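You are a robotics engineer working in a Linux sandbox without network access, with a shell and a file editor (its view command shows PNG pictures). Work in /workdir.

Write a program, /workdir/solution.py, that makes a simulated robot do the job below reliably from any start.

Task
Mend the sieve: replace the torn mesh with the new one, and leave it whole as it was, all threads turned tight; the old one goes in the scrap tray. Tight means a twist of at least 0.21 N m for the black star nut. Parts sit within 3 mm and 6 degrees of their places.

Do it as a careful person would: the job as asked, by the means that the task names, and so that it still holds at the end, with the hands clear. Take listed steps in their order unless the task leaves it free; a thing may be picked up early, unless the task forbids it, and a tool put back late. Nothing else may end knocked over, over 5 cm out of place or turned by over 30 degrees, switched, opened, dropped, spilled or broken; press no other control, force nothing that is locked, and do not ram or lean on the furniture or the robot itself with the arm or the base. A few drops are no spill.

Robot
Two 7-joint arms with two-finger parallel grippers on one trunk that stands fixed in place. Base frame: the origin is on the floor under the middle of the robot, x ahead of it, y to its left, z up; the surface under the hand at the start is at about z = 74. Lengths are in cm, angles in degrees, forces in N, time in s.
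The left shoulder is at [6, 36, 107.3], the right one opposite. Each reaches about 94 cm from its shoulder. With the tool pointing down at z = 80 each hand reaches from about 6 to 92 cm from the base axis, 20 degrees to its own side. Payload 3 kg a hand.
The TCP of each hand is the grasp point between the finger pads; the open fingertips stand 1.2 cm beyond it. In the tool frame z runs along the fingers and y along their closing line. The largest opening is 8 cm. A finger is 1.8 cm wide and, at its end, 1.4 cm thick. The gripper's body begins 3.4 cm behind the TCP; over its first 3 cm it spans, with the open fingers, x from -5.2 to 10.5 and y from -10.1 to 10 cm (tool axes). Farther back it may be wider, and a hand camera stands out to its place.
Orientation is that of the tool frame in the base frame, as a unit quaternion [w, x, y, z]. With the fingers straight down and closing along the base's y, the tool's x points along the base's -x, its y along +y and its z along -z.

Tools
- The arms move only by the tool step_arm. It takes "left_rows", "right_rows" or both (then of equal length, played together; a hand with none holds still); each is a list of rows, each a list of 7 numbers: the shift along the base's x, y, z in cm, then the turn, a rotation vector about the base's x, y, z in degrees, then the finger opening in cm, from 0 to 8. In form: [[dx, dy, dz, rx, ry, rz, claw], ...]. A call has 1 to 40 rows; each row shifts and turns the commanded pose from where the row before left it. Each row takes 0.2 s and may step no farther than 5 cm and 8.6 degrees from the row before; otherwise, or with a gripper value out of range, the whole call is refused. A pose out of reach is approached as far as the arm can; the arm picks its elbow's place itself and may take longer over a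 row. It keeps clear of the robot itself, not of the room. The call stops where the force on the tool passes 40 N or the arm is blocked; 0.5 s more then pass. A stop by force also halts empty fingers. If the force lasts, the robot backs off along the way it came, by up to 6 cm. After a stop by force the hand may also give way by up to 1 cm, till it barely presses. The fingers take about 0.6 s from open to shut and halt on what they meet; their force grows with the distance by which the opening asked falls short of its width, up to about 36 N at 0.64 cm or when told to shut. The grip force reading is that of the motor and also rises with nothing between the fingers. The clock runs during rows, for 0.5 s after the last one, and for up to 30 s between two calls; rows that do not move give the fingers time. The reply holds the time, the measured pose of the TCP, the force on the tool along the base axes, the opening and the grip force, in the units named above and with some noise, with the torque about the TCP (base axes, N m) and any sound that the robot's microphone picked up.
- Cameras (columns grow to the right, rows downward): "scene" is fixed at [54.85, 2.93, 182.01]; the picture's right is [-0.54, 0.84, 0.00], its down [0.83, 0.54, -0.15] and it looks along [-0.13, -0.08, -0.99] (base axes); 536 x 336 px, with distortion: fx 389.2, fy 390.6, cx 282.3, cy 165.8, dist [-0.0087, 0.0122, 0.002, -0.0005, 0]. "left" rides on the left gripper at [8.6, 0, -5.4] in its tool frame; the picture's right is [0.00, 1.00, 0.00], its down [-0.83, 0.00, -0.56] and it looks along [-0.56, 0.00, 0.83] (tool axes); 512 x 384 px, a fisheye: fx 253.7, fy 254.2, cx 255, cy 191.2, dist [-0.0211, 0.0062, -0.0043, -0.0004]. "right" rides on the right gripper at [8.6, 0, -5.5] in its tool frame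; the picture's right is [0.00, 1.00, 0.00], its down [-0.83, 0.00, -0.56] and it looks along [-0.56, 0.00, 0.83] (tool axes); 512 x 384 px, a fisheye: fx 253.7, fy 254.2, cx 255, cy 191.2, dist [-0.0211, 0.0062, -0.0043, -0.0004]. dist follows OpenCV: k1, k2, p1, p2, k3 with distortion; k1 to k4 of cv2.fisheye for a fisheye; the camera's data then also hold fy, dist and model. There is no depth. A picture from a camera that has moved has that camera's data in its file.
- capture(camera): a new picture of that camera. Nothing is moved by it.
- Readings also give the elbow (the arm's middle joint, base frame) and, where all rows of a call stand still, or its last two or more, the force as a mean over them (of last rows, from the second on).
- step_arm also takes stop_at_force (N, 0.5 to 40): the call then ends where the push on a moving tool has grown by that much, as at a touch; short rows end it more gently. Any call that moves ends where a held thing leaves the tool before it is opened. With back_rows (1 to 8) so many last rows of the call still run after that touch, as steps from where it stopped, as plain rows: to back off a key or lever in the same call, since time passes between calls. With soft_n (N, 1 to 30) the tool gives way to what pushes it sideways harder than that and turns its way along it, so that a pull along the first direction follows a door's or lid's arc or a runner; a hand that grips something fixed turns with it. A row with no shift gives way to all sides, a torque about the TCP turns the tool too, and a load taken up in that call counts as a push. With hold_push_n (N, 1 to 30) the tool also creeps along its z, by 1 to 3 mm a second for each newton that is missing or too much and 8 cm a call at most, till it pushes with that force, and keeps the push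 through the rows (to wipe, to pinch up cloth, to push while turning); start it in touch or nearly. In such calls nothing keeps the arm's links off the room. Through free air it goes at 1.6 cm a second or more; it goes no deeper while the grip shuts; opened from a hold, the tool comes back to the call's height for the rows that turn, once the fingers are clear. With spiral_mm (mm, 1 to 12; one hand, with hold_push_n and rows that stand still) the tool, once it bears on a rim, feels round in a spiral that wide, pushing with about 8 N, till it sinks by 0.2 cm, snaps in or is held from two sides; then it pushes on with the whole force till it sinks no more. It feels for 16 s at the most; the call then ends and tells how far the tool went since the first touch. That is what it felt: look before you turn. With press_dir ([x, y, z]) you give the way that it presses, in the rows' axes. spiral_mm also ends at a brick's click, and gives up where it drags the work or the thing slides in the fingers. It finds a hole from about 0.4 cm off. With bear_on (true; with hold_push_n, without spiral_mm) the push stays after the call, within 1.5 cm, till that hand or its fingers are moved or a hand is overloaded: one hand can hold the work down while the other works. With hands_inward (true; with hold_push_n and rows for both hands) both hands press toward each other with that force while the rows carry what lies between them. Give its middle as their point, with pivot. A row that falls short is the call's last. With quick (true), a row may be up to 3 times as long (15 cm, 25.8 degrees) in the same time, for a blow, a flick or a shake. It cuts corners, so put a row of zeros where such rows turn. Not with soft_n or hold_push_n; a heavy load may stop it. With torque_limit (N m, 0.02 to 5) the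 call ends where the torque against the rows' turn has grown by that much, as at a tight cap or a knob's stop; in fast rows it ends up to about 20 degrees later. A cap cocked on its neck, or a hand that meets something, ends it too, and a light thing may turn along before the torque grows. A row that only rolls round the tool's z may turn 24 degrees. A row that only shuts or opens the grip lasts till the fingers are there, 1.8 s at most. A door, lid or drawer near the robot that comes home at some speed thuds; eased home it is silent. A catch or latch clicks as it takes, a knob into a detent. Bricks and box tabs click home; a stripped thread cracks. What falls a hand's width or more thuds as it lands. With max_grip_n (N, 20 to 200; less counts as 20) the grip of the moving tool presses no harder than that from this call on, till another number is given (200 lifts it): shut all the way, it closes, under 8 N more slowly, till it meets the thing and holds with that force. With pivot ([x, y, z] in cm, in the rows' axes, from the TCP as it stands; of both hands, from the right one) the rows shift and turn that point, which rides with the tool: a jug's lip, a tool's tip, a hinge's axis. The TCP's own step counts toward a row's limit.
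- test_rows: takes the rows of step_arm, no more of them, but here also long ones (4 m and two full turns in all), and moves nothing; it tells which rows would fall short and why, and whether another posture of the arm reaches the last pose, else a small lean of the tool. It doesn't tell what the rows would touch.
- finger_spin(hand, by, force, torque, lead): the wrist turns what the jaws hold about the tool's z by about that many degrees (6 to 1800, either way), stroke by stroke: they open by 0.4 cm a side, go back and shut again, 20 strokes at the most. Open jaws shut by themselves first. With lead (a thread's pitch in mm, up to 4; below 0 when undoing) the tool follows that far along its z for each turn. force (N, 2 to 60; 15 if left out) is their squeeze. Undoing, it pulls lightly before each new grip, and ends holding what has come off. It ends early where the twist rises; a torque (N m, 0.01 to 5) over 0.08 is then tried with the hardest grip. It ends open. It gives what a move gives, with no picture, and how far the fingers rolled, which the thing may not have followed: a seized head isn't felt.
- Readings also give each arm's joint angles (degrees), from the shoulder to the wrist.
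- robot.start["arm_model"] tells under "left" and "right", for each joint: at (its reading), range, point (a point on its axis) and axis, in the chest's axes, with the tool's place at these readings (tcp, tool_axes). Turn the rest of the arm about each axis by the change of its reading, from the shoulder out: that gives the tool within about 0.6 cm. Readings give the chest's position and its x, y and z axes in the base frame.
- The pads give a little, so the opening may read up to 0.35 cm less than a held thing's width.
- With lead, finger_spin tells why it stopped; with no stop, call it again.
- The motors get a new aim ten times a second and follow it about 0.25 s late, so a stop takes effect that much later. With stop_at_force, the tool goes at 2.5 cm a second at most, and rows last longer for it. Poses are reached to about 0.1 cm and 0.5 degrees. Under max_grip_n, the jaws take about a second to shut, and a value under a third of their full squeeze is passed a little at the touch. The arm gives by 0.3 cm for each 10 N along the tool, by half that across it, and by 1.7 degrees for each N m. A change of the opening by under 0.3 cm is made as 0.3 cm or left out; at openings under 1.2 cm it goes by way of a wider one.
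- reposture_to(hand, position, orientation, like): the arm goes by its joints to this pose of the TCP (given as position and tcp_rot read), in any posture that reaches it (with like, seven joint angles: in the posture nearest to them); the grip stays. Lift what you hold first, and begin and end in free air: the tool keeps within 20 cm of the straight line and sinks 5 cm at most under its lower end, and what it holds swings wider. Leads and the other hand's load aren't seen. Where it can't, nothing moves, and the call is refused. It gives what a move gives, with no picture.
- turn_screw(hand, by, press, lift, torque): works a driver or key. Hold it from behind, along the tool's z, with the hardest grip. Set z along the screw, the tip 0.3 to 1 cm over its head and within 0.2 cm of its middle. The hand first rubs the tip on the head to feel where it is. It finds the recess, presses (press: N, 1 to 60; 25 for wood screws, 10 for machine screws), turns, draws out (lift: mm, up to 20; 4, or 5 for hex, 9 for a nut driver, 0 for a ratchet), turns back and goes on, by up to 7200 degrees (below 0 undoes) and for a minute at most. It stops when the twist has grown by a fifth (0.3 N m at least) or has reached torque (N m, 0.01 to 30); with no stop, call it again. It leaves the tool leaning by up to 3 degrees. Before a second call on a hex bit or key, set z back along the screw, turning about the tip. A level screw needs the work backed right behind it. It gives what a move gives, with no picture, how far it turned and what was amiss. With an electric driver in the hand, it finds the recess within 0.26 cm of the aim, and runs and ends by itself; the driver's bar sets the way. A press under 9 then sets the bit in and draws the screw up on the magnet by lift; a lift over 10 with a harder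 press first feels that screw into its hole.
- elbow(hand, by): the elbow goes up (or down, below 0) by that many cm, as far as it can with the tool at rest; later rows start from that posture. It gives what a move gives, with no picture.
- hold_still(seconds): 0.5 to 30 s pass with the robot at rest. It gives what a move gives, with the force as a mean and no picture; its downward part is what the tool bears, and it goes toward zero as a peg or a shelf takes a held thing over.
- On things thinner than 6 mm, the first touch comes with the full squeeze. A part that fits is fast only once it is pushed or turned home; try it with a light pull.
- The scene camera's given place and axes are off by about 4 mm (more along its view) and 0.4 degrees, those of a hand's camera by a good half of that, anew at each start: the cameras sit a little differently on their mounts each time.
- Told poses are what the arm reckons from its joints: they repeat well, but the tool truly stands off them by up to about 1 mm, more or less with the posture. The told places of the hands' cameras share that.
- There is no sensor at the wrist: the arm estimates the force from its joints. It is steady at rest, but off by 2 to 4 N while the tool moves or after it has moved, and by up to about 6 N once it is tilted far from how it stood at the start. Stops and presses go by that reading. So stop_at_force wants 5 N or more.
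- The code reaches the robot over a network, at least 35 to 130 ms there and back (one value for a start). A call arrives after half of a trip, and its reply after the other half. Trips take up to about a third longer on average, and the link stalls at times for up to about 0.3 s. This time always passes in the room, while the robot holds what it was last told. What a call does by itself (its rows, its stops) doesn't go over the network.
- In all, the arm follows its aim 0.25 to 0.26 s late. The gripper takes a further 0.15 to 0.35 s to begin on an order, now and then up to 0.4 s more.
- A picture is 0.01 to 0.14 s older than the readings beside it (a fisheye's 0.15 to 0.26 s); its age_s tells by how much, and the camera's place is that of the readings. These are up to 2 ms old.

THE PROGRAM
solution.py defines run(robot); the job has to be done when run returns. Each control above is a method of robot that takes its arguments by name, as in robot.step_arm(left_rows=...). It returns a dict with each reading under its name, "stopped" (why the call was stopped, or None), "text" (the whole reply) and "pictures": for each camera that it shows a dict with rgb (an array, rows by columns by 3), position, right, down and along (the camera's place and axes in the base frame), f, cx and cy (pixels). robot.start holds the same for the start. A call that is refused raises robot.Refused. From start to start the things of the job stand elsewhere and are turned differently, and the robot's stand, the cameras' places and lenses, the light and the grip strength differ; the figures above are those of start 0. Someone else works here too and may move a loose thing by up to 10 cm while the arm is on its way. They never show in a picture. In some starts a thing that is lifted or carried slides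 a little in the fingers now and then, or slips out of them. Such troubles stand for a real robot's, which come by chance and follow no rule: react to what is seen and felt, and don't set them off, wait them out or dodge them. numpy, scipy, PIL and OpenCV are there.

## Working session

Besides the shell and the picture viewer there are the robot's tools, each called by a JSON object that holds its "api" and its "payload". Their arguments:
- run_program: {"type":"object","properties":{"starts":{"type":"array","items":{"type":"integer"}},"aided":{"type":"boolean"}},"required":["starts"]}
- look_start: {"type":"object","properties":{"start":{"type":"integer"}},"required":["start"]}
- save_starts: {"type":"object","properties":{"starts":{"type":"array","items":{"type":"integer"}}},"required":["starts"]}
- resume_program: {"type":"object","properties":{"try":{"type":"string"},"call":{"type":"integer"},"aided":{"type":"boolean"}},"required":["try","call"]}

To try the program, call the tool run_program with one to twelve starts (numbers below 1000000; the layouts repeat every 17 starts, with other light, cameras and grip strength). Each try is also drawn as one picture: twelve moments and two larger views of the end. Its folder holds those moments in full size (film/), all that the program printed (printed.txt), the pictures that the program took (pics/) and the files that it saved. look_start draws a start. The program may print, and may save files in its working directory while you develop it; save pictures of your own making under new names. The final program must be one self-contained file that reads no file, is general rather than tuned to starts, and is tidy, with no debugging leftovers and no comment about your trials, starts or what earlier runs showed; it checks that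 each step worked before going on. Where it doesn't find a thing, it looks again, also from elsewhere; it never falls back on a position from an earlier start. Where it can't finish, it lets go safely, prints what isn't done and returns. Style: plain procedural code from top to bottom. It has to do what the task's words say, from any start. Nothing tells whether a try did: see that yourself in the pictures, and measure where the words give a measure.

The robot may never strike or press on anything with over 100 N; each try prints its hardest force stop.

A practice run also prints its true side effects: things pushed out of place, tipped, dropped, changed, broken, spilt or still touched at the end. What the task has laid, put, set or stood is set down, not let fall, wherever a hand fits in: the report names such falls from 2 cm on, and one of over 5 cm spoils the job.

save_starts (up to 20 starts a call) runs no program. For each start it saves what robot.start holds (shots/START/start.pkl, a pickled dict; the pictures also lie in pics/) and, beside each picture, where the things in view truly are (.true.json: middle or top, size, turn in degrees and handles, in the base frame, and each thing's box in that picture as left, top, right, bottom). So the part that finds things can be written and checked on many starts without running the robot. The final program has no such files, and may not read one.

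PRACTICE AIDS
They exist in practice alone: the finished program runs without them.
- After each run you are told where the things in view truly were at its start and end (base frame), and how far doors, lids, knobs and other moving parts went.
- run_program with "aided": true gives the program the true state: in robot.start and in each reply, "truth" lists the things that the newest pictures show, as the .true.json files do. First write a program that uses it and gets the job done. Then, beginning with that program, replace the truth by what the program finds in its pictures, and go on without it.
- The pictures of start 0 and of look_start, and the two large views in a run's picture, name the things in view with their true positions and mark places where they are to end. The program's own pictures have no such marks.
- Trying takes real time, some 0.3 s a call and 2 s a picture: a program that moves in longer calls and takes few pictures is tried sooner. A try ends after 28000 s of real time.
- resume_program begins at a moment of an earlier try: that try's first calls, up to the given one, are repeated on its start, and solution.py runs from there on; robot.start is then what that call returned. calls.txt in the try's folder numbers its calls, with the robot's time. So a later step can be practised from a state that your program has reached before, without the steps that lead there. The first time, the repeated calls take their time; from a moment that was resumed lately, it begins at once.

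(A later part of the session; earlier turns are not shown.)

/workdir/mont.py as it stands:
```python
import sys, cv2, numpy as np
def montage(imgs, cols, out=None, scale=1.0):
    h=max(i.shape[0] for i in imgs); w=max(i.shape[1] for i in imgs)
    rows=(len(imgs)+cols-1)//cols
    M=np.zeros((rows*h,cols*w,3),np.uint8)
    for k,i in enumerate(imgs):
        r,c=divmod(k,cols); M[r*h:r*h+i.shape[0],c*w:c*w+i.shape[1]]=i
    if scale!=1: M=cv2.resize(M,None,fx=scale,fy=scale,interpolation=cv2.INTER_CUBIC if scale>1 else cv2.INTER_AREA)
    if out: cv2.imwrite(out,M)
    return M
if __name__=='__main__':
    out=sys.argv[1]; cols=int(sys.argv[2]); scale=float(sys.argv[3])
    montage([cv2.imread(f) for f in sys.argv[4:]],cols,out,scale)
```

View /workdir/view/a.png

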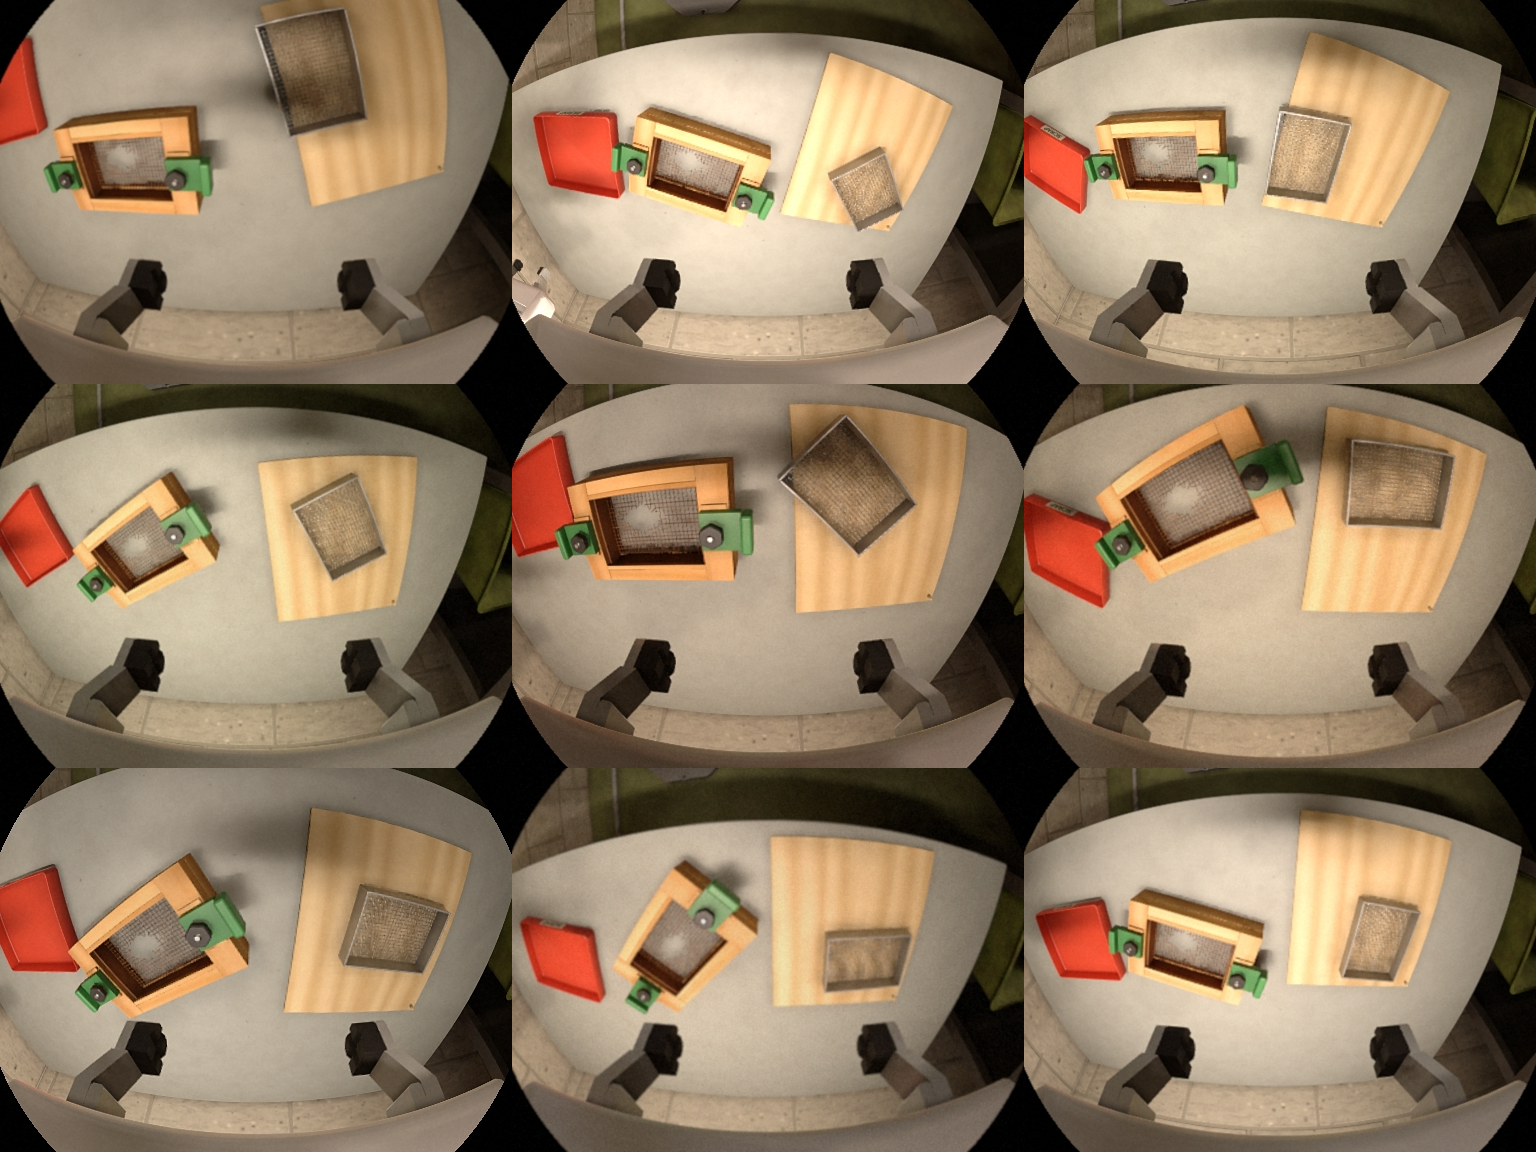

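View /workdir/view/b.png

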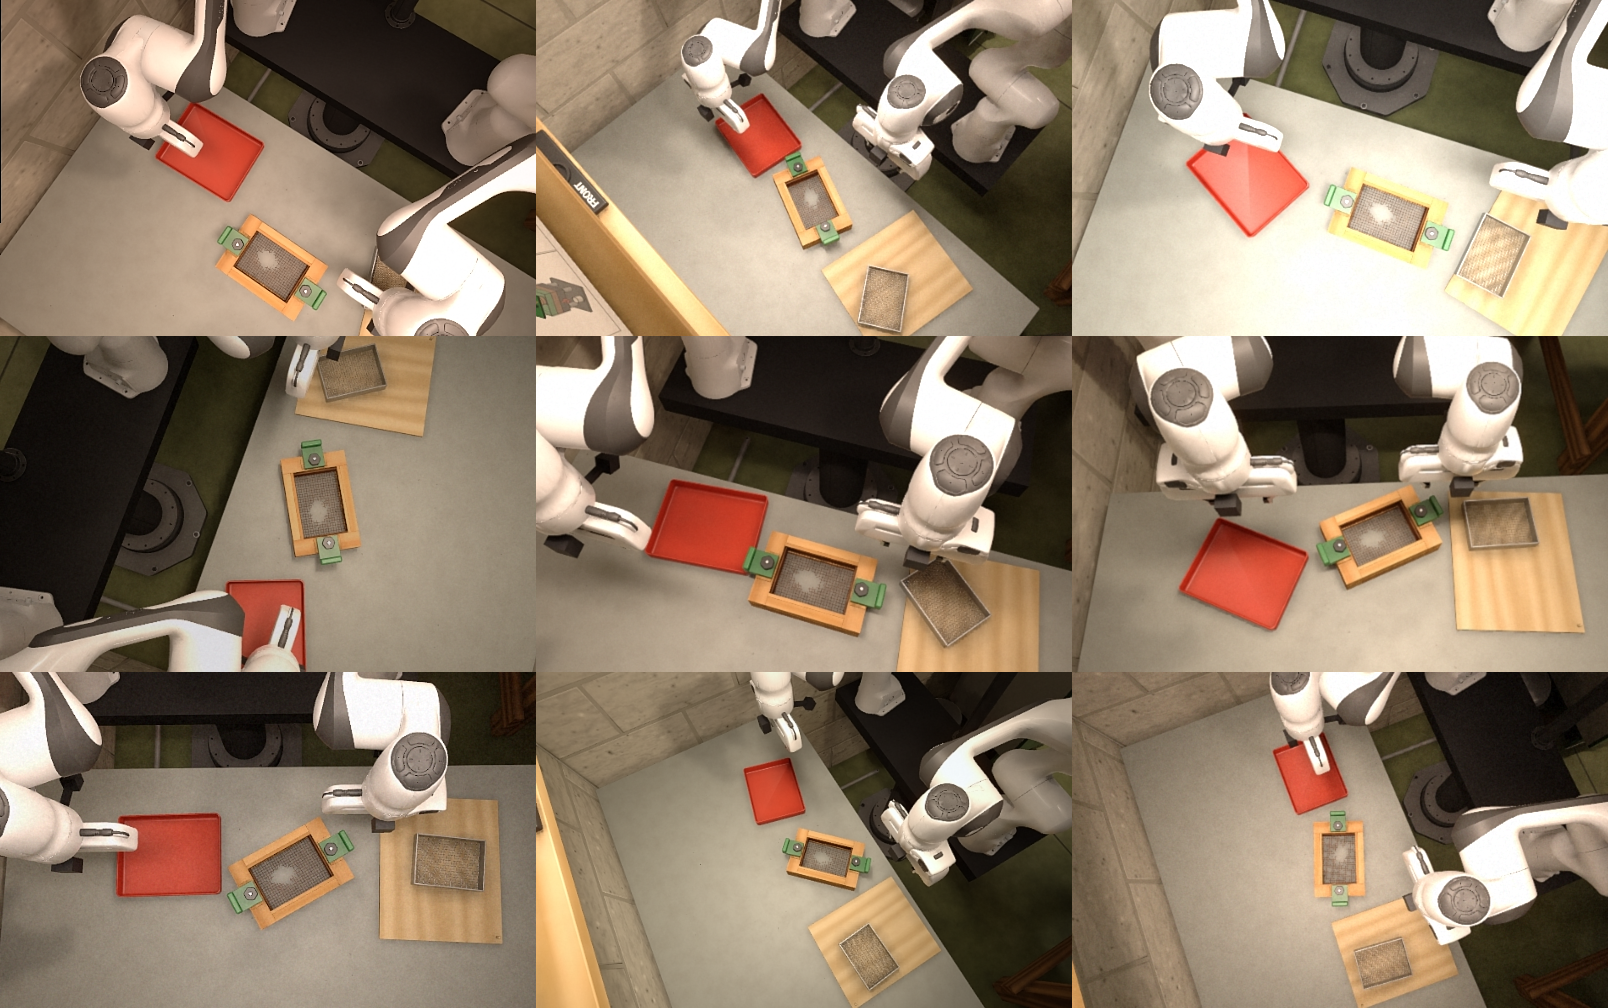

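```bash
cd /workdir; mkdir -p dev; cat > dev/base.py <<'EOF'
import math, time, pickle
import numpy as np, cv2
from scipy.spatial.transform import Rotation as Rot

DOWN = np.diag([-1.0, 1.0, -1.0])
def Rz(a): return Rot.from_euler('z', a, degrees=True).as_matrix()
def Ry(a): return Rot.from_euler('y', a, degrees=True).as_matrix()
def Rx(a): return Rot.from_euler('x', a, degrees=True).as_matrix()
def quat(q): return Rot.from_quat([q[1], q[2], q[3], q[0]]).as_matrix()
S = {}
def init(robot):
    S['r'] = robot; S['last'] = robot.start
    for h in ('left', 'right'):
        S[h] = dict(p=np.array(robot.start[h+'_position'], float), R=quat(robot.start[h+'_tcp_rot']), w=min(8, robot.start[h+'_gripper_width']))
def sync(h):
    r = S['last']; S[h]['p'] = np.array(r[h+'_position'], float); S[h]['R'] = quat(r[h+'_tcp_rot'])
def rows_to(h, p, R=None, w=None, step=4.0, turn=8.0):
    s = S[h]
    R = s['R'] if R is None else R
    w = s['w'] if w is None else w
    d = np.array(p, float) - s['p']; rv = Rot.from_matrix(R @ s['R'].T).as_rotvec(degrees=True)
    n = int(max(1, math.ceil(np.linalg.norm(d)/step), math.ceil(np.linalg.norm(rv)/turn)))
    s['p'] = np.array(p, float); s['R'] = R; s['w'] = w
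    return [[*map(float, d/n), *map(float, rv/n), float(w)]]*n
def show(h, tag=''):
    r = S['last']
    print(tag, 't', r['t'], h, r[h+'_position'], 'F', r[h+'_force'], 'T', r[h+'_wrist_torque'], 'w', r[h+'_gripper_width'], 'g', r[h+'_grip_force'], 'stop', r['stopped'])
def go(h, p, R=None, w=None, step=4.0, turn=8.0, **kw):
    rows = rows_to(h, p, R, w, step, turn)
    while rows:
        S['last'] = S['r'].step_arm(**{h+'_rows': rows[:40]}, **kw); rows = rows[40:]
        if S['last']['stopped']:
            sync(h); break
    show(h, 'go')
    return S['last']
def snap(cam, name):
    r = S['r'].capture(camera=cam)
    p = r['pictures'][cam]
    pickle.dump(dict(p, truth=r.get('truth')), open(name+'.pkl', 'wb'))
    cv2.imwrite(name+'.png', p['rgb'][:, :, ::-1])
    return p
def truth(r, name):
    t = r['truth']
    if isinstance(t, dict): t = t['things']
    return [x for x in t if x['name'] == name and 'centre' in x]
EOF
cat > dev/e1.py <<'EOF'
def run(robot):
    init(robot)
    print(robot.start['truth'])
    b = truth(robot.start, 'sieve base frame')[0]
    c = np.array(b['centre']); yaw = b['yaw'] + 90
    h = 'left'
    u = Rz(yaw) @ [0, 1, 0]; v = Rz(yaw) @ [1, 0, 0]
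    r = go(h, [c[0], c[1], 100], Rz(yaw) @ DOWN)
    print(r['text']); print(r.keys(), list(r['pictures'].keys()))
    snap(h, 'v0')
    go(h, [*(c + v*6)[:2], 92], Rz(yaw) @ DOWN); snap(h, 'v1')
    n = c + u*10.1
    go(h, [*(n + v*3)[:2], 86], Rz(yaw) @ DOWN); snap(h, 'v2')
    go(h, [*(n - v*2)[:2], 86], Rz(yaw) @ DOWN); snap(h, 'v3')
    go(h, [*(n - v*13)[:2], 86], Rz(yaw) @ DOWN)
    go(h, [*(n - v*13)[:2], 80], Rz(yaw) @ Ry(-15) @ DOWN); snap(h, 'v4')
    go(h, [*(n - v*13)[:2], 90], Rz(yaw) @ DOWN)
    go(h, [*(n + u*6)[:2], 87], Rz(yaw-80) @ DOWN); snap(h, 'v5')
    go(h, [*(n - u*3)[:2], 86], Rz(yaw-80) @ DOWN); snap(h, 'v6')
    go(h, [*(n - u*10)[:2], 86], Rz(yaw-80) @ DOWN); snap(h, 'v7')
    m = np.array(truth(robot.start, 'new mesh')[0]['centre'])
    go(h, [m[0]+5, m[1], 88], DOWN); snap(h, 'v8')
    go(h, [m[0]-5, m[1], 82], DOWN); snap(h, 'v9')
    go(h, [m[0]+12, m[1]+25, 82], DOWN); snap(h, 'v10')
    go(h, [m[0]-5, m[1], 100], DOWN)
EOF
cat dev/base.py dev/e1.py > solution.py
```

```text
(no output)
```

{"api": "run_program", "payload": {"starts": [0], "aided": true}}

```text
start 0: the program ran to its end; ended at 23 s after 25 calls; force stops 0; side effects: none; picture: runs/002_start0/film.png
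truly, at the start (base frame, cm): sieve base frame middle [64.5, 6.7, 78.6], turned -91.0 degrees; new mesh middle [51.5, 35.4, 76.4], turned -163.0 degrees; sieve clamp frame middle [64.5, 6.7, 78.9], turned -91.0 degrees; green sieve handle middle [64.8, 18.4, 81.3], turned 89.0 degrees; green sieve handle middle [64.3, -5.0, 81.3], turned -91.0 degrees; black star nut middle [64.8, 16.8, 82.1], turned -91.0 degrees; black star nut middle [64.3, -3.4, 82.1], turned -91.0 degrees; torn mesh middle [64.5, 6.7, 77.5], turned -91.0 degrees; scrap tray top [48.0, -24.1, 74.4], turned -89.0 degrees; scrap tray middle [48.0, -24.1, 75.7], turned -89.0 degrees; mesh board middle [54.9, 46.5, 75.1], turned -74.0 degrees
truly, at the end (base frame, cm): sieve base frame middle [64.5, 6.7, 78.6], turned -91.0 degrees; new mesh middle [51.5, 35.4, 76.4], turned -163.0 degrees; sieve clamp frame middle [64.5, 6.7, 78.9], turned -91.0 degrees; green sieve handle middle [64.8, 18.4, 81.3], turned 89.0 degrees; green sieve handle middle [64.3, -5.0, 81.3], turned -91.0 degrees; black star nut middle [64.8, 16.8, 82.1], turned -91.0 degrees; black star nut middle [64.3, -3.4, 82.1], turned -91.0 degrees; torn mesh middle [64.5, 6.7, 77.5], turned -91.0 degrees; scrap tray top [48.0, -24.1, 74.4], turned -89.0 degrees; scrap tray middle [48.0, -24.1, 75.7], turned -89.0 degrees; mesh board middle [54.9, 46.5, 75.1], turned -74.0 degrees
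ne
t: 1.8
left_position: [64.59, 6.64, 100.04]
left_tcp_rot: [-0.001, 0.007, 1.0, -0.001]
left_force: [-0.4, 1.1, 2.4]
left_wrist_torque: [0.04, -0.08, -0.06]
left_gripper_width: 8.02
left_grip_force: 0.0
left_joint angles: [16.0, 22.7, 12.0, 98.7, -5.3, 59.2, 29.1]
left_elbow: [24.4, 28.9, 133.4]
right_position: [51.04, -28.07, 101.74]
right_tcp_rot: [0.0, 0.0, 1.0, 0.0]
right_force: [-0.3, -0.3, 0.9]
right_wrist_torque: [-0.2, -0.12, -0.03]
right_gripper_width: 8.02
right_grip_force: 0.0
right_joint angles: [5.2, -11.6, 4.7, 140.1, 1.2, 51.5, 9.1]
right_elbow: [7.6, -35.21, 139.9]
left joints allow a turn about the tool's z of: [260.0, -90.0]
chest position: [-0.03, 0.03, 107.3]
chest axes: [[1.0, -0.0001, 0.0001], [0.0001, 1.0, -0.0002], [-0.0001, 0.0002, 1.0]]
dict_keys(['stopped', 'text', 't', 'left_position', 'left_tcp_rot', 'left_force', 'left_wrist_torque', 'left_gripper_width', 'left_grip_force', 'left_joint angles', 'left_elbow', 'right_position', 'right_tcp_rot', 'right_force', 'right_wrist_torque', 'right_gripper_width', 'right_grip_force', 'right_joint angles', 'right_elbow', "left joints allow a turn about the tool's z of", 'chest position', 'chest axes', 'truth', 'pictures']) []
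go t 3.1 left [70.52, 6.53, 92.03] F [-0.8, -0.2, 2.0] T [0.07, -0.02, -0.12] w 8.02 g 0.0 stop None
go t 4.5 left [67.64, 16.7, 86.03] F [0.2, -0.6, 1.4] T [0.15, 0.04, -0.1] w 8.02 g 0.0 stop None
go t 5.6 left [62.67, 16.83, 85.95] F [1.9, 0.3, 0.5] T [0.17, 0.19, -0.2] w 8.02 g 0.0 stop None
go t 6.9 left [51.61, 17.05, 85.93] F [0.0, 0.4, 1.7] T [0.16, 0.09, 0.02] w 8.02 g 0.0 stop None
go t 7.9 left [51.63, 17.01, 80.0] F [0.8, 0.8, 0.7] T [0.08, 0.16, 0.0] w 8.02 g 0.0 stop None
go t 9.3 left [51.69, 16.97, 89.93] F [0.1, 0.6, 1.0] T [0.03, 0.04, -0.14] w 8.02 g 0.0 stop None
go t 12.0 left [64.83, 22.85, 86.98] F [0.3, -0.6, 1.1] T [0.06, -0.04, 0.01] w 8.02 g 0.1 stop None
go t 13.3 left [64.6, 13.83, 85.94] F [-0.2, 2.4, 1.5] T [-0.21, 0.02, -0.05] w 8.02 g 0.1 stop None
go t 14.3 left [64.51, 6.84, 86.0] F [-0.3, 0.3, 0.5] T [0.24, 0.02, 0.08] w 8.02 g 0.1 stop None
go t 17.2 left [56.38, 35.35, 88.0] F [0.4, -0.9, 0.5] T [0.13, 0.27, -0.05] w 8.02 g 0.0 stop None
go t 18.5 left [46.38, 35.37, 81.99] F [0.5, 1.2, 0.2] T [0.13, 0.02, -0.12] w 8.02 g 0.0 stop None
go t 20.8 left [63.43, 60.34, 82.0] F [0.0, 0.8, 1.2] T [0.08, 0.1, -0.01] w 8.02 g 0.1 stop None
go t 23.4 left [46.4, 35.31, 99.92] F [0.7, 0.0, 1.3] T [0.11, 0.13, -0.03] w 8.02 g 0.1 stop None
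```

```bash
cd /workdir; ls runs/002_start0 runs/002_start0/pics; cat runs/002_start0/calls.txt | head -8; cd runs/002_start0; python3 ../../mont.py ../../view/a.png 2 1.6 v1.png v2.png v3.png v4.png; python3 ../../mont.py ../../view/b.png 2 1.6 v5.png v6.png v7.png v8.png v9.png v10.png
```

```text
runs/002_start0:
calls.txt
film
film.png
pics
printed.txt
solution.py
v0.pkl
v0.png
v1.pkl
v1.png
v10.pkl
v10.png
v2.pkl
v2.png
v3.pkl
v3.png
v4.pkl
v4.png
v5.pkl
v5.png
v6.pkl
v6.png
v7.pkl
v7.png
v8.pkl
v8.png
v9.pkl
v9.png

runs/002_start0/pics:
000_left.json
000_left.png
000_right.json
000_right.png
000_scene.json
000_scene.png
002_left.json
002_left.png
004_left.json
004_left.png
006_left.json
006_left.png
009_left.json
009_left.png
012_left.json
012_left.png
016_left.json
016_left.png
018_left.json
018_left.png
020_left.json
020_left.png
023_left.json
023_left.png
025_left.json
025_left.png
027_left.json
027_left.png
1 1.8 s step_arm
2 1.9 s capture
3 3.1 s step_arm
4 3.1 s capture
5 4.5 s step_arm
6 4.6 s capture
7 5.6 s step_arm
8 5.7 s capture
```

View /workdir/view/a.png

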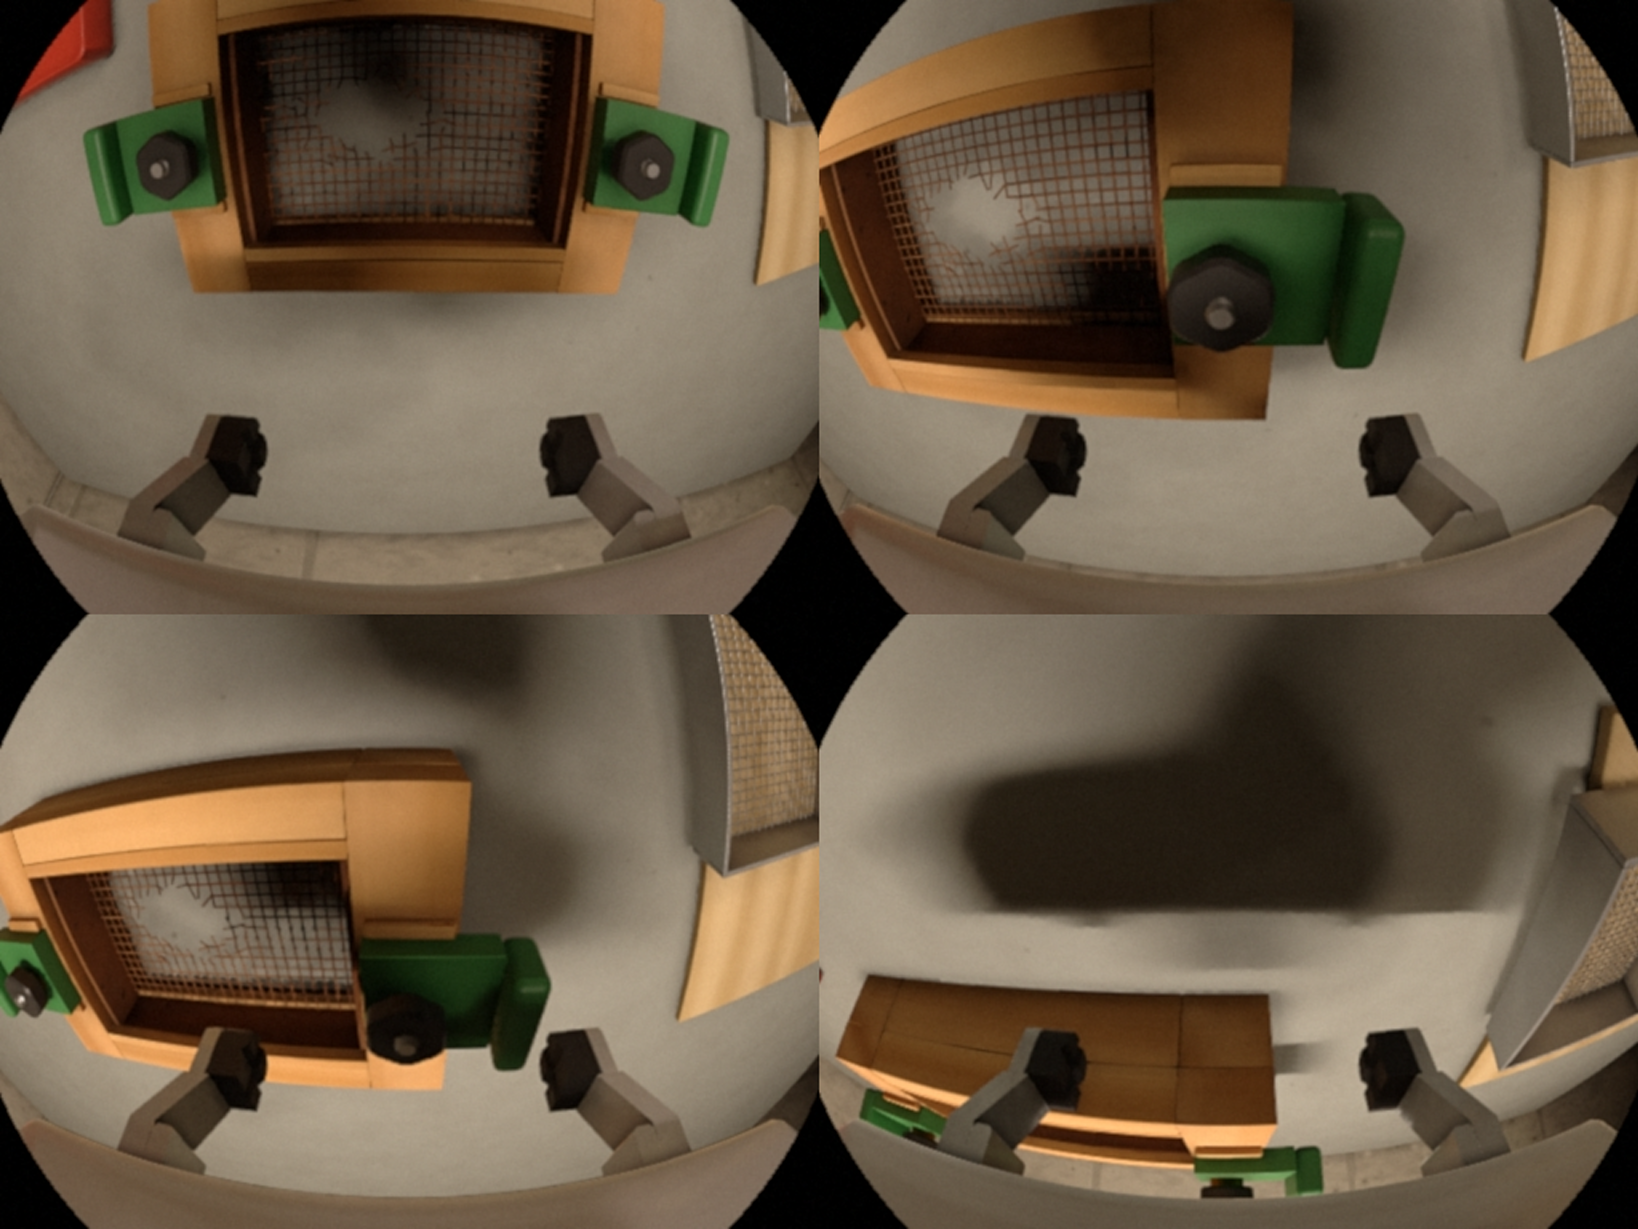

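View /workdir/view/b.png

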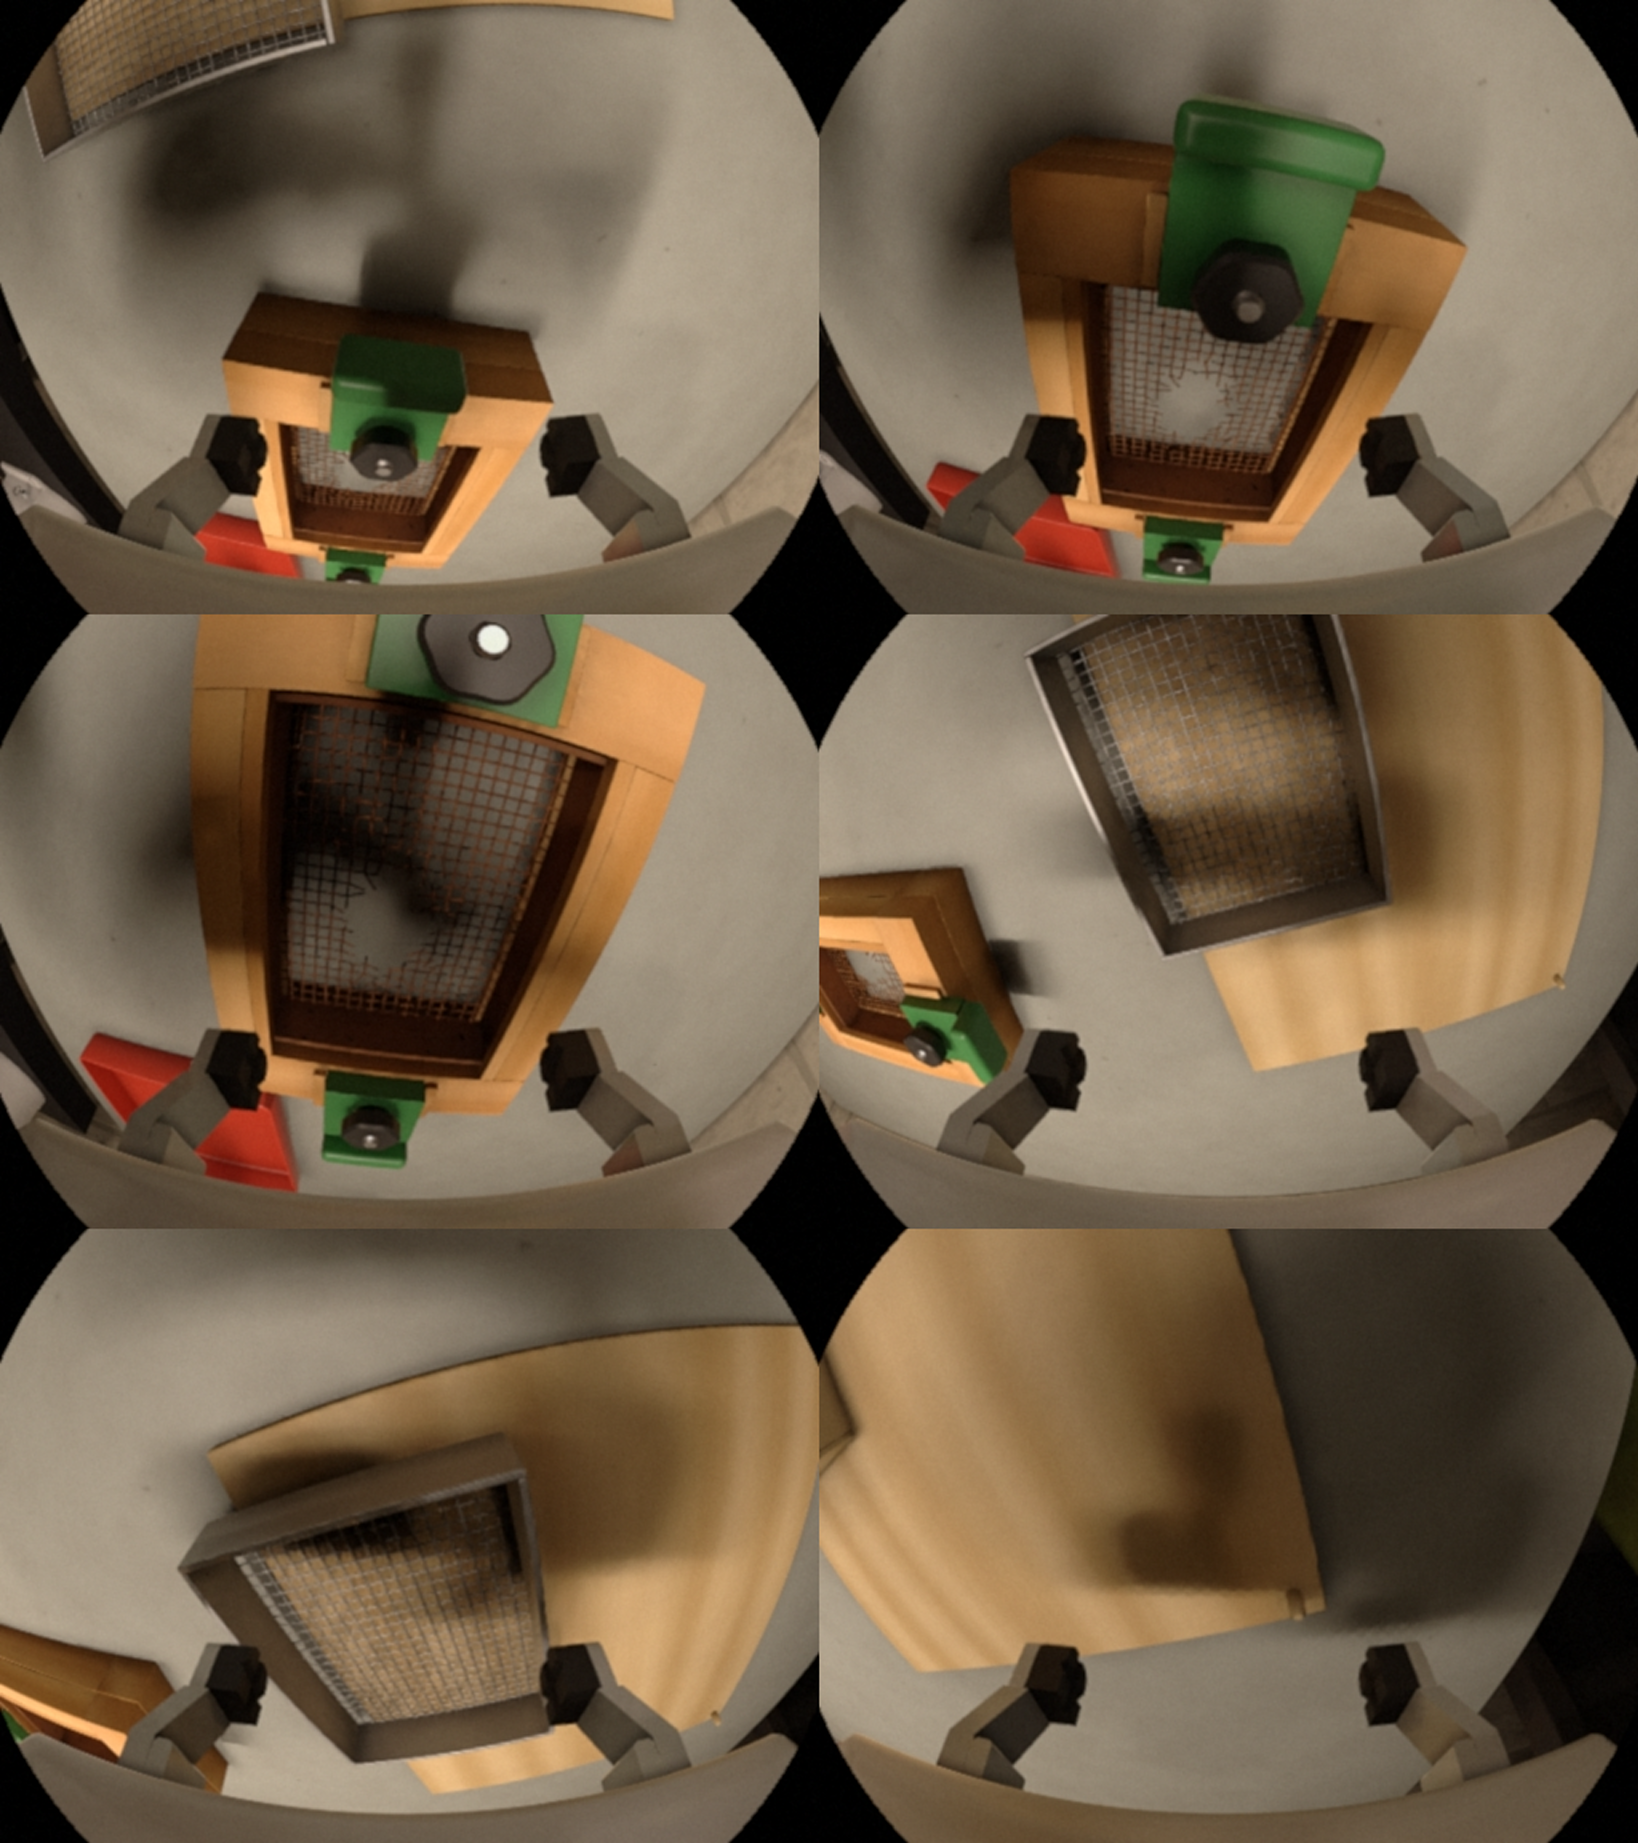

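```bash
cd /workdir; cat > dev/e2.py <<'EOF'
def tr(r, *names):
    for n in names:
        for x in truth(r, n): print('   ', n, x['centre'], x['yaw'], x['tilt'], x['size'])
def run(robot):
    init(robot)
    b = truth(robot.start, 'sieve base frame')[0]
    c = np.array(b['centre']); yaw = b['yaw'] + 90
    h = 'left'
    u = Rz(yaw) @ [0, 1, 0]; v = Rz(yaw) @ [1, 0, 0]
    n = np.array(max(truth(robot.start, 'black star nut'), key=lambda x: x['centre'][1])['centre'])
    R = Rz(yaw-90) @ DOWN
    go(h, [n[0], n[1], 90], R, 4.2)
    go(h, [n[0], n[1], 82.75], R, 4.2, stop_at_force=8)
    snap(h, 'v0')
    for k in range(3):
        r = robot.finger_spin(hand=h, by=-360, lead=-1.0, force=20); S['last'] = r
        print(r['text'])
        rr = robot.capture(camera=h)
        tr(rr, 'black star nut', 'sieve base frame')
EOF
cat dev/base.py dev/e2.py > solution.py
```

```text
(no output)
```

{"api": "run_program", "payload": {"starts": [0], "aided": true}}

```text
start 0: the program ran to its end; ended at 103 s after 9 calls; force stops 0; side effects: none; picture: runs/003_start0/film.png
truly, at the start (base frame, cm): sieve base frame middle [64.5, 6.7, 78.6], turned -91.0 degrees; new mesh middle [51.5, 35.4, 76.4], turned -163.0 degrees; sieve clamp frame middle [64.5, 6.7, 78.9], turned -91.0 degrees; green sieve handle middle [64.8, 18.4, 81.3], turned 89.0 degrees; green sieve handle middle [64.3, -5.0, 81.3], turned -91.0 degrees; black star nut middle [64.8, 16.8, 82.1], turned -91.0 degrees; black star nut middle [64.3, -3.4, 82.1], turned -91.0 degrees; torn mesh middle [64.5, 6.7, 77.5], turned -91.0 degrees; scrap tray top [48.0, -24.1, 74.4], turned -89.0 degrees; scrap tray middle [48.0, -24.1, 75.7], turned -89.0 degrees; mesh board middle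 [54.9, 46.5, 75.1], turned -74.0 degrees
truly, at the end (base frame, cm): sieve base frame middle [64.1, 7.7, 78.6], turned -91.0 degrees; new mesh middle [51.5, 35.4, 76.4], turned -163.0 degrees; sieve clamp frame middle [64.1, 7.7, 78.9], turned -91.0 degrees; green sieve handle middle [64.3, 19.5, 81.3], turned 88.0 degrees; green sieve handle middle [63.8, -4.0, 81.3], turned -91.0 degrees; black star nut middle [64.3, 17.8, 82.5], turned -107.0 degrees; black star nut middle [63.9, -2.4, 82.1], turned -91.0 degrees; torn mesh middle [64.1, 7.6, 77.5], turned -91.0 degrees; scrap tray top [48.0, -24.1, 74.4], turned -89.0 degrees; scrap tray middle [48.0, -24.1, 75.7], turned -89.0 degrees; mesh board middle [54.9, 46.5, 75.1], turned -74.0 degrees
7, 0.16, -0.06]
right_wrist_torque: [-0.17, -0.01, 0.02]
right_gripper_width: 8.02
right_grip_force: 0.1
right_joint angles: [5.2, -11.6, 4.7, 140.1, 1.2, 51.5, 9.1]
right_elbow: [7.6, -35.21, 139.9]
chest position: [-0.01, 0.01, 107.3]
chest axes: [[1.0, 0.0, 0.0], [0.0, 1.0, 0.0], [0.0, 0.0, 1.0]]
fingers rolled: -360.0
strokes: 3
    black star nut [64.7, 16.9, 82.2] -92.0 0 [3.0, 3.0, 1.6]
    black star nut [64.3, -3.3, 82.1] -91.0 0 [3.0, 3.0, 1.6]
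    sieve base frame [64.5, 6.8, 78.6] -91.0 0 [24.0, 16.0, 9.2]
t: 67.0
left_position: [64.5, 17.46, 83.07]
left_tcp_rot: [-0.001, -0.707, 0.707, 0.001]
left_force: [-0.8, 0.1, 2.0]
left_mean force: [-0.8, 0.03, 2.02]
left_wrist_torque: [0.01, -0.09, -0.02]
left_gripper_width: 4.52
left_grip_force: 0.0
left_joint angles: [34.8, 32.7, -17.6, 112.5, 15.8, 37.3, 97.2]
left_elbow: [26.89, 24.51, 129.7]
right_position: [51.05, -28.07, 101.71]
right_tcp_rot: [0.0, 0.0, 1.0, 0.0]
right_force: [-0.1, 0.4, 0.8]
right_mean force: [-0.16, 0.47, 0.78]
right_wrist_torque: [-0.23, 0.04, -0.07]
right_gripper_width: 8.02
right_grip_force: 0.0
right_joint angles: [5.2, -11.6, 4.7, 140.1, 1.2, 51.5, 9.1]
right_elbow: [7.6, -35.21, 139.9]
chest position: [-0.01, 0.01, 107.3]
chest axes: [[1.0, 0.0, 0.0], [0.0, 1.0, 0.0], [0.0, 0.0, 1.0]]
fingers rolled: -360.0
strokes: 3
    black star nut [64.5, 17.3, 82.3] -95.0 0 [3.0, 3.0, 1.6]
    black star nut [64.0, -2.9, 82.1] -91.0 0 [3.0, 3.0, 1.6]
    sieve base frame [64.3, 7.2, 78.6] -91.0 0 [24.0, 16.0, 9.2]
t: 102.6
left_position: [64.32, 17.85, 83.31]
left_tcp_rot: [0.0, 0.708, -0.706, 0.0]
left_force: [1.6, 0.0, 0.7]
left_mean force: [1.7, -0.2, 0.78]
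left_wrist_torque: [0.17, 0.23, 0.02]
left_gripper_width: 4.6
left_grip_force: 0.0
left_joint angles: [33.4, 31.7, -16.4, 113.4, 14.4, 36.7, 97.9]
left_elbow: [26.8, 25.11, 130.01]
right_position: [51.05, -28.07, 101.71]
right_tcp_rot: [0.0, 0.0, 1.0, 0.0]
right_force: [-0.9, -0.6, 0.9]
right_mean force: [-0.95, -0.68, 1.01]
right_wrist_torque: [-0.14, -0.04, -0.05]
right_gripper_width: 8.02
right_grip_force: 0.1
right_joint angles: [5.2, -11.6, 4.7, 140.1, 1.2, 51.5, 9.1]
right_elbow: [7.6, -35.21, 139.9]
chest position: [-0.01, 0.01, 107.3]
chest axes: [[1.0, 0.0, 0.0], [0.0, 1.0, 0.0], [0.0, 0.0, 1.0]]
fingers rolled: -360.0
strokes: 3
    black star nut [64.3, 17.8, 82.5] -107.0 0 [3.0, 3.0, 1.6]
    black star nut [63.9, -2.4, 82.1] -91.0 0 [3.0, 3.0, 1.6]
    sieve base frame [64.1, 7.7, 78.6] -91.0 0 [24.0, 16.0, 9.2]
```

```bash
cd /workdir; grep -v "^right_\|^chest\|elbow" $(ls -d runs/* | tail -1)/printed.txt | cut -c1-600
```

```text
go t 3.0 left [64.82, 16.71, 90.01] F [0.0, 0.7, 1.6] T [0.14, 0.08, -0.03] w 4.22 g 0.0 stop None
go t 6.5 left [64.76, 16.76, 82.81] F [-0.2, 0.3, 1.8] T [0.09, 0.03, -0.09] w 4.22 g 0.1 stop None
t: 32.2
left_position: [64.72, 17.03, 82.92]
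left_tcp_rot: [-0.001, 0.707, -0.707, -0.002]
left_force: [-0.2, -0.6, 1.6]
left_mean force: [-0.24, -0.58, 1.61]
left_wrist_torque: [0.05, 0.06, -0.26]
left_gripper_width: 4.56
left_grip_force: 0.0
left_joint angles: [37.4, 33.8, -20.0, 111.6, 17.7, 37.8, 96.4]
fingers rolled: -360.0
strokes: 3
    black star nut [64.7, 16.9, 82.2] -92.0 0 [3.0, 3.0, 1.6]
    black star nut [64.3, -3.3, 82.1] -91.0 0 [3.0, 3.0, 1.6]
    sieve base frame [64.5, 6.8, 78.6] -91.0 0 [24.0, 16.0, 9.2]
t: 67.0
left_position: [64.5, 17.46, 83.07]
left_tcp_rot: [-0.001, -0.707, 0.707, 0.001]
left_force: [-0.8, 0.1, 2.0]
left_mean force: [-0.8, 0.03, 2.02]
left_wrist_torque: [0.01, -0.09, -0.02]
left_gripper_width: 4.52
left_grip_force: 0.0
left_joint angles: [34.8, 32.7, -17.6, 112.5, 15.8, 37.3, 97.2]
fingers rolled: -360.0
strokes: 3
    black star nut [64.5, 17.3, 82.3] -95.0 0 [3.0, 3.0, 1.6]
    black star nut [64.0, -2.9, 82.1] -91.0 0 [3.0, 3.0, 1.6]
    sieve base frame [64.3, 7.2, 78.6] -91.0 0 [24.0, 16.0, 9.2]
t: 102.6
left_position: [64.32, 17.85, 83.31]
left_tcp_rot: [0.0, 0.708, -0.706, 0.0]
left_force: [1.6, 0.0, 0.7]
left_mean force: [1.7, -0.2, 0.78]
left_wrist_torque: [0.17, 0.23, 0.02]
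left_gripper_width: 4.6
left_grip_force: 0.0
left_joint angles: [33.4, 31.7, -16.4, 113.4, 14.4, 36.7, 97.9]
fingers rolled: -360.0
strokes: 3
    black star nut [64.3, 17.8, 82.5] -107.0 0 [3.0, 3.0, 1.6]
    black star nut [63.9, -2.4, 82.1] -91.0 0 [3.0, 3.0, 1.6]
    sieve base frame [64.1, 7.7, 78.6] -91.0 0 [24.0, 16.0, 9.2]
```

```bash
cd /workdir; cat > dev/cam.py <<'EOF'
import numpy as np, cv2, pickle, json
from scipy.spatial.transform import Rotation as Rot
def Rz(a): return Rot.from_euler('z', a, degrees=True).as_matrix()
def project(p, P):
    P = np.asarray(P, float)
    A = np.array([p['right'], p['down'], p['along']])
    c = (P - p['position']) @ A.T
    k = p['dist']
    if p['model'] == 'fisheye':
        r = np.hypot(c[..., 0], c[..., 1]) + 1e-9
        th = np.arctan2(r, c[..., 2]); t2 = th*th
        d = th*(1 + t2*(k[0] + t2*(k[1] + t2*(k[2] + t2*k[3]))))/r
        x, y = c[..., 0]*d, c[..., 1]*d
    else:
        x, y = c[..., 0]/c[..., 2], c[..., 1]/c[..., 2]
        r2 = x*x + y*y; g = 1 + r2*(k[0] + r2*(k[1] + r2*k[4]))
        x, y = x*g + 2*k[2]*x*y + k[3]*(r2 + 2*x*x), y*g + k[2]*(r2 + 2*y*y) + 2*k[3]*x*y
    return np.stack([p['f']*x + p['cx'], p['fy']*y + p['cy']], -1)
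def rectify(p, O, ex, ey, xr, yr, s=40, grid=True, gain=1.0):
    xs = np.arange(xr[0], xr[1], 1/s); ys = np.arange(yr[1], yr[0], -1/s)
    X, Y = np.meshgrid(xs, ys)
    P = np.array(O) + X[..., None]*np.array(ex) + Y[..., None]*np.array(ey)
    uv = project(p, P).astype(np.float32)
    im = cv2.remap(p['rgb'][:, :, ::-1].copy(), uv[..., 0], uv[..., 1], cv2.INTER_CUBIC)
    im = (255*(im/255.)**(1/gain)).astype(np.uint8)
    if grid:
        for x in range(int(np.ceil(xr[0])), int(xr[1])+1):
            for y in range(int(np.ceil(yr[0])), int(yr[1])+1):
                c = (int(round((x-xr[0])*s)), int(round((yr[1]-y)*s)))
                cv2.drawMarker(im, c, (255, 255, 0), cv2.MARKER_CROSS, 5, 1)
            cv2.putText(im, str(x), (int((x-xr[0])*s)-6, 12), 0, 0.4, (255, 255, 0), 1)
        for y in range(int(np.ceil(yr[0])), int(yr[1])+1):
            cv2.putText(im, str(y), (2, int((yr[1]-y)*s)+4), 0, 0.4, (255, 255, 0), 1)
    return im
def load(f): return pickle.load(open(f, 'rb'))
EOF
cat > /tmp/a.py <<'EOF'
import sys; sys.path[:0]=['/workdir','/workdir/dev']
from cam import *; from mont import montage
c=np.array([64.53,6.7,0]); u=Rz(88.8)@[1,0,0]; v=Rz(88.8)@[0,1,0]; z=np.array([0,0,1.])
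D='runs/002_start0/'
ims=[]
for f,zz in (('v2',81.3),('v2',82.8),('v6',81.3),('v6',82.8)):
    ims.append(rectify(load(D+f+'.pkl'),c+z*zz,u,v,(6,17),(-4,4),s=70,gain=1.6))
montage(ims,2,'view/a.png')
EOF
python3 /tmp/a.py
```

```text
(no output)
```

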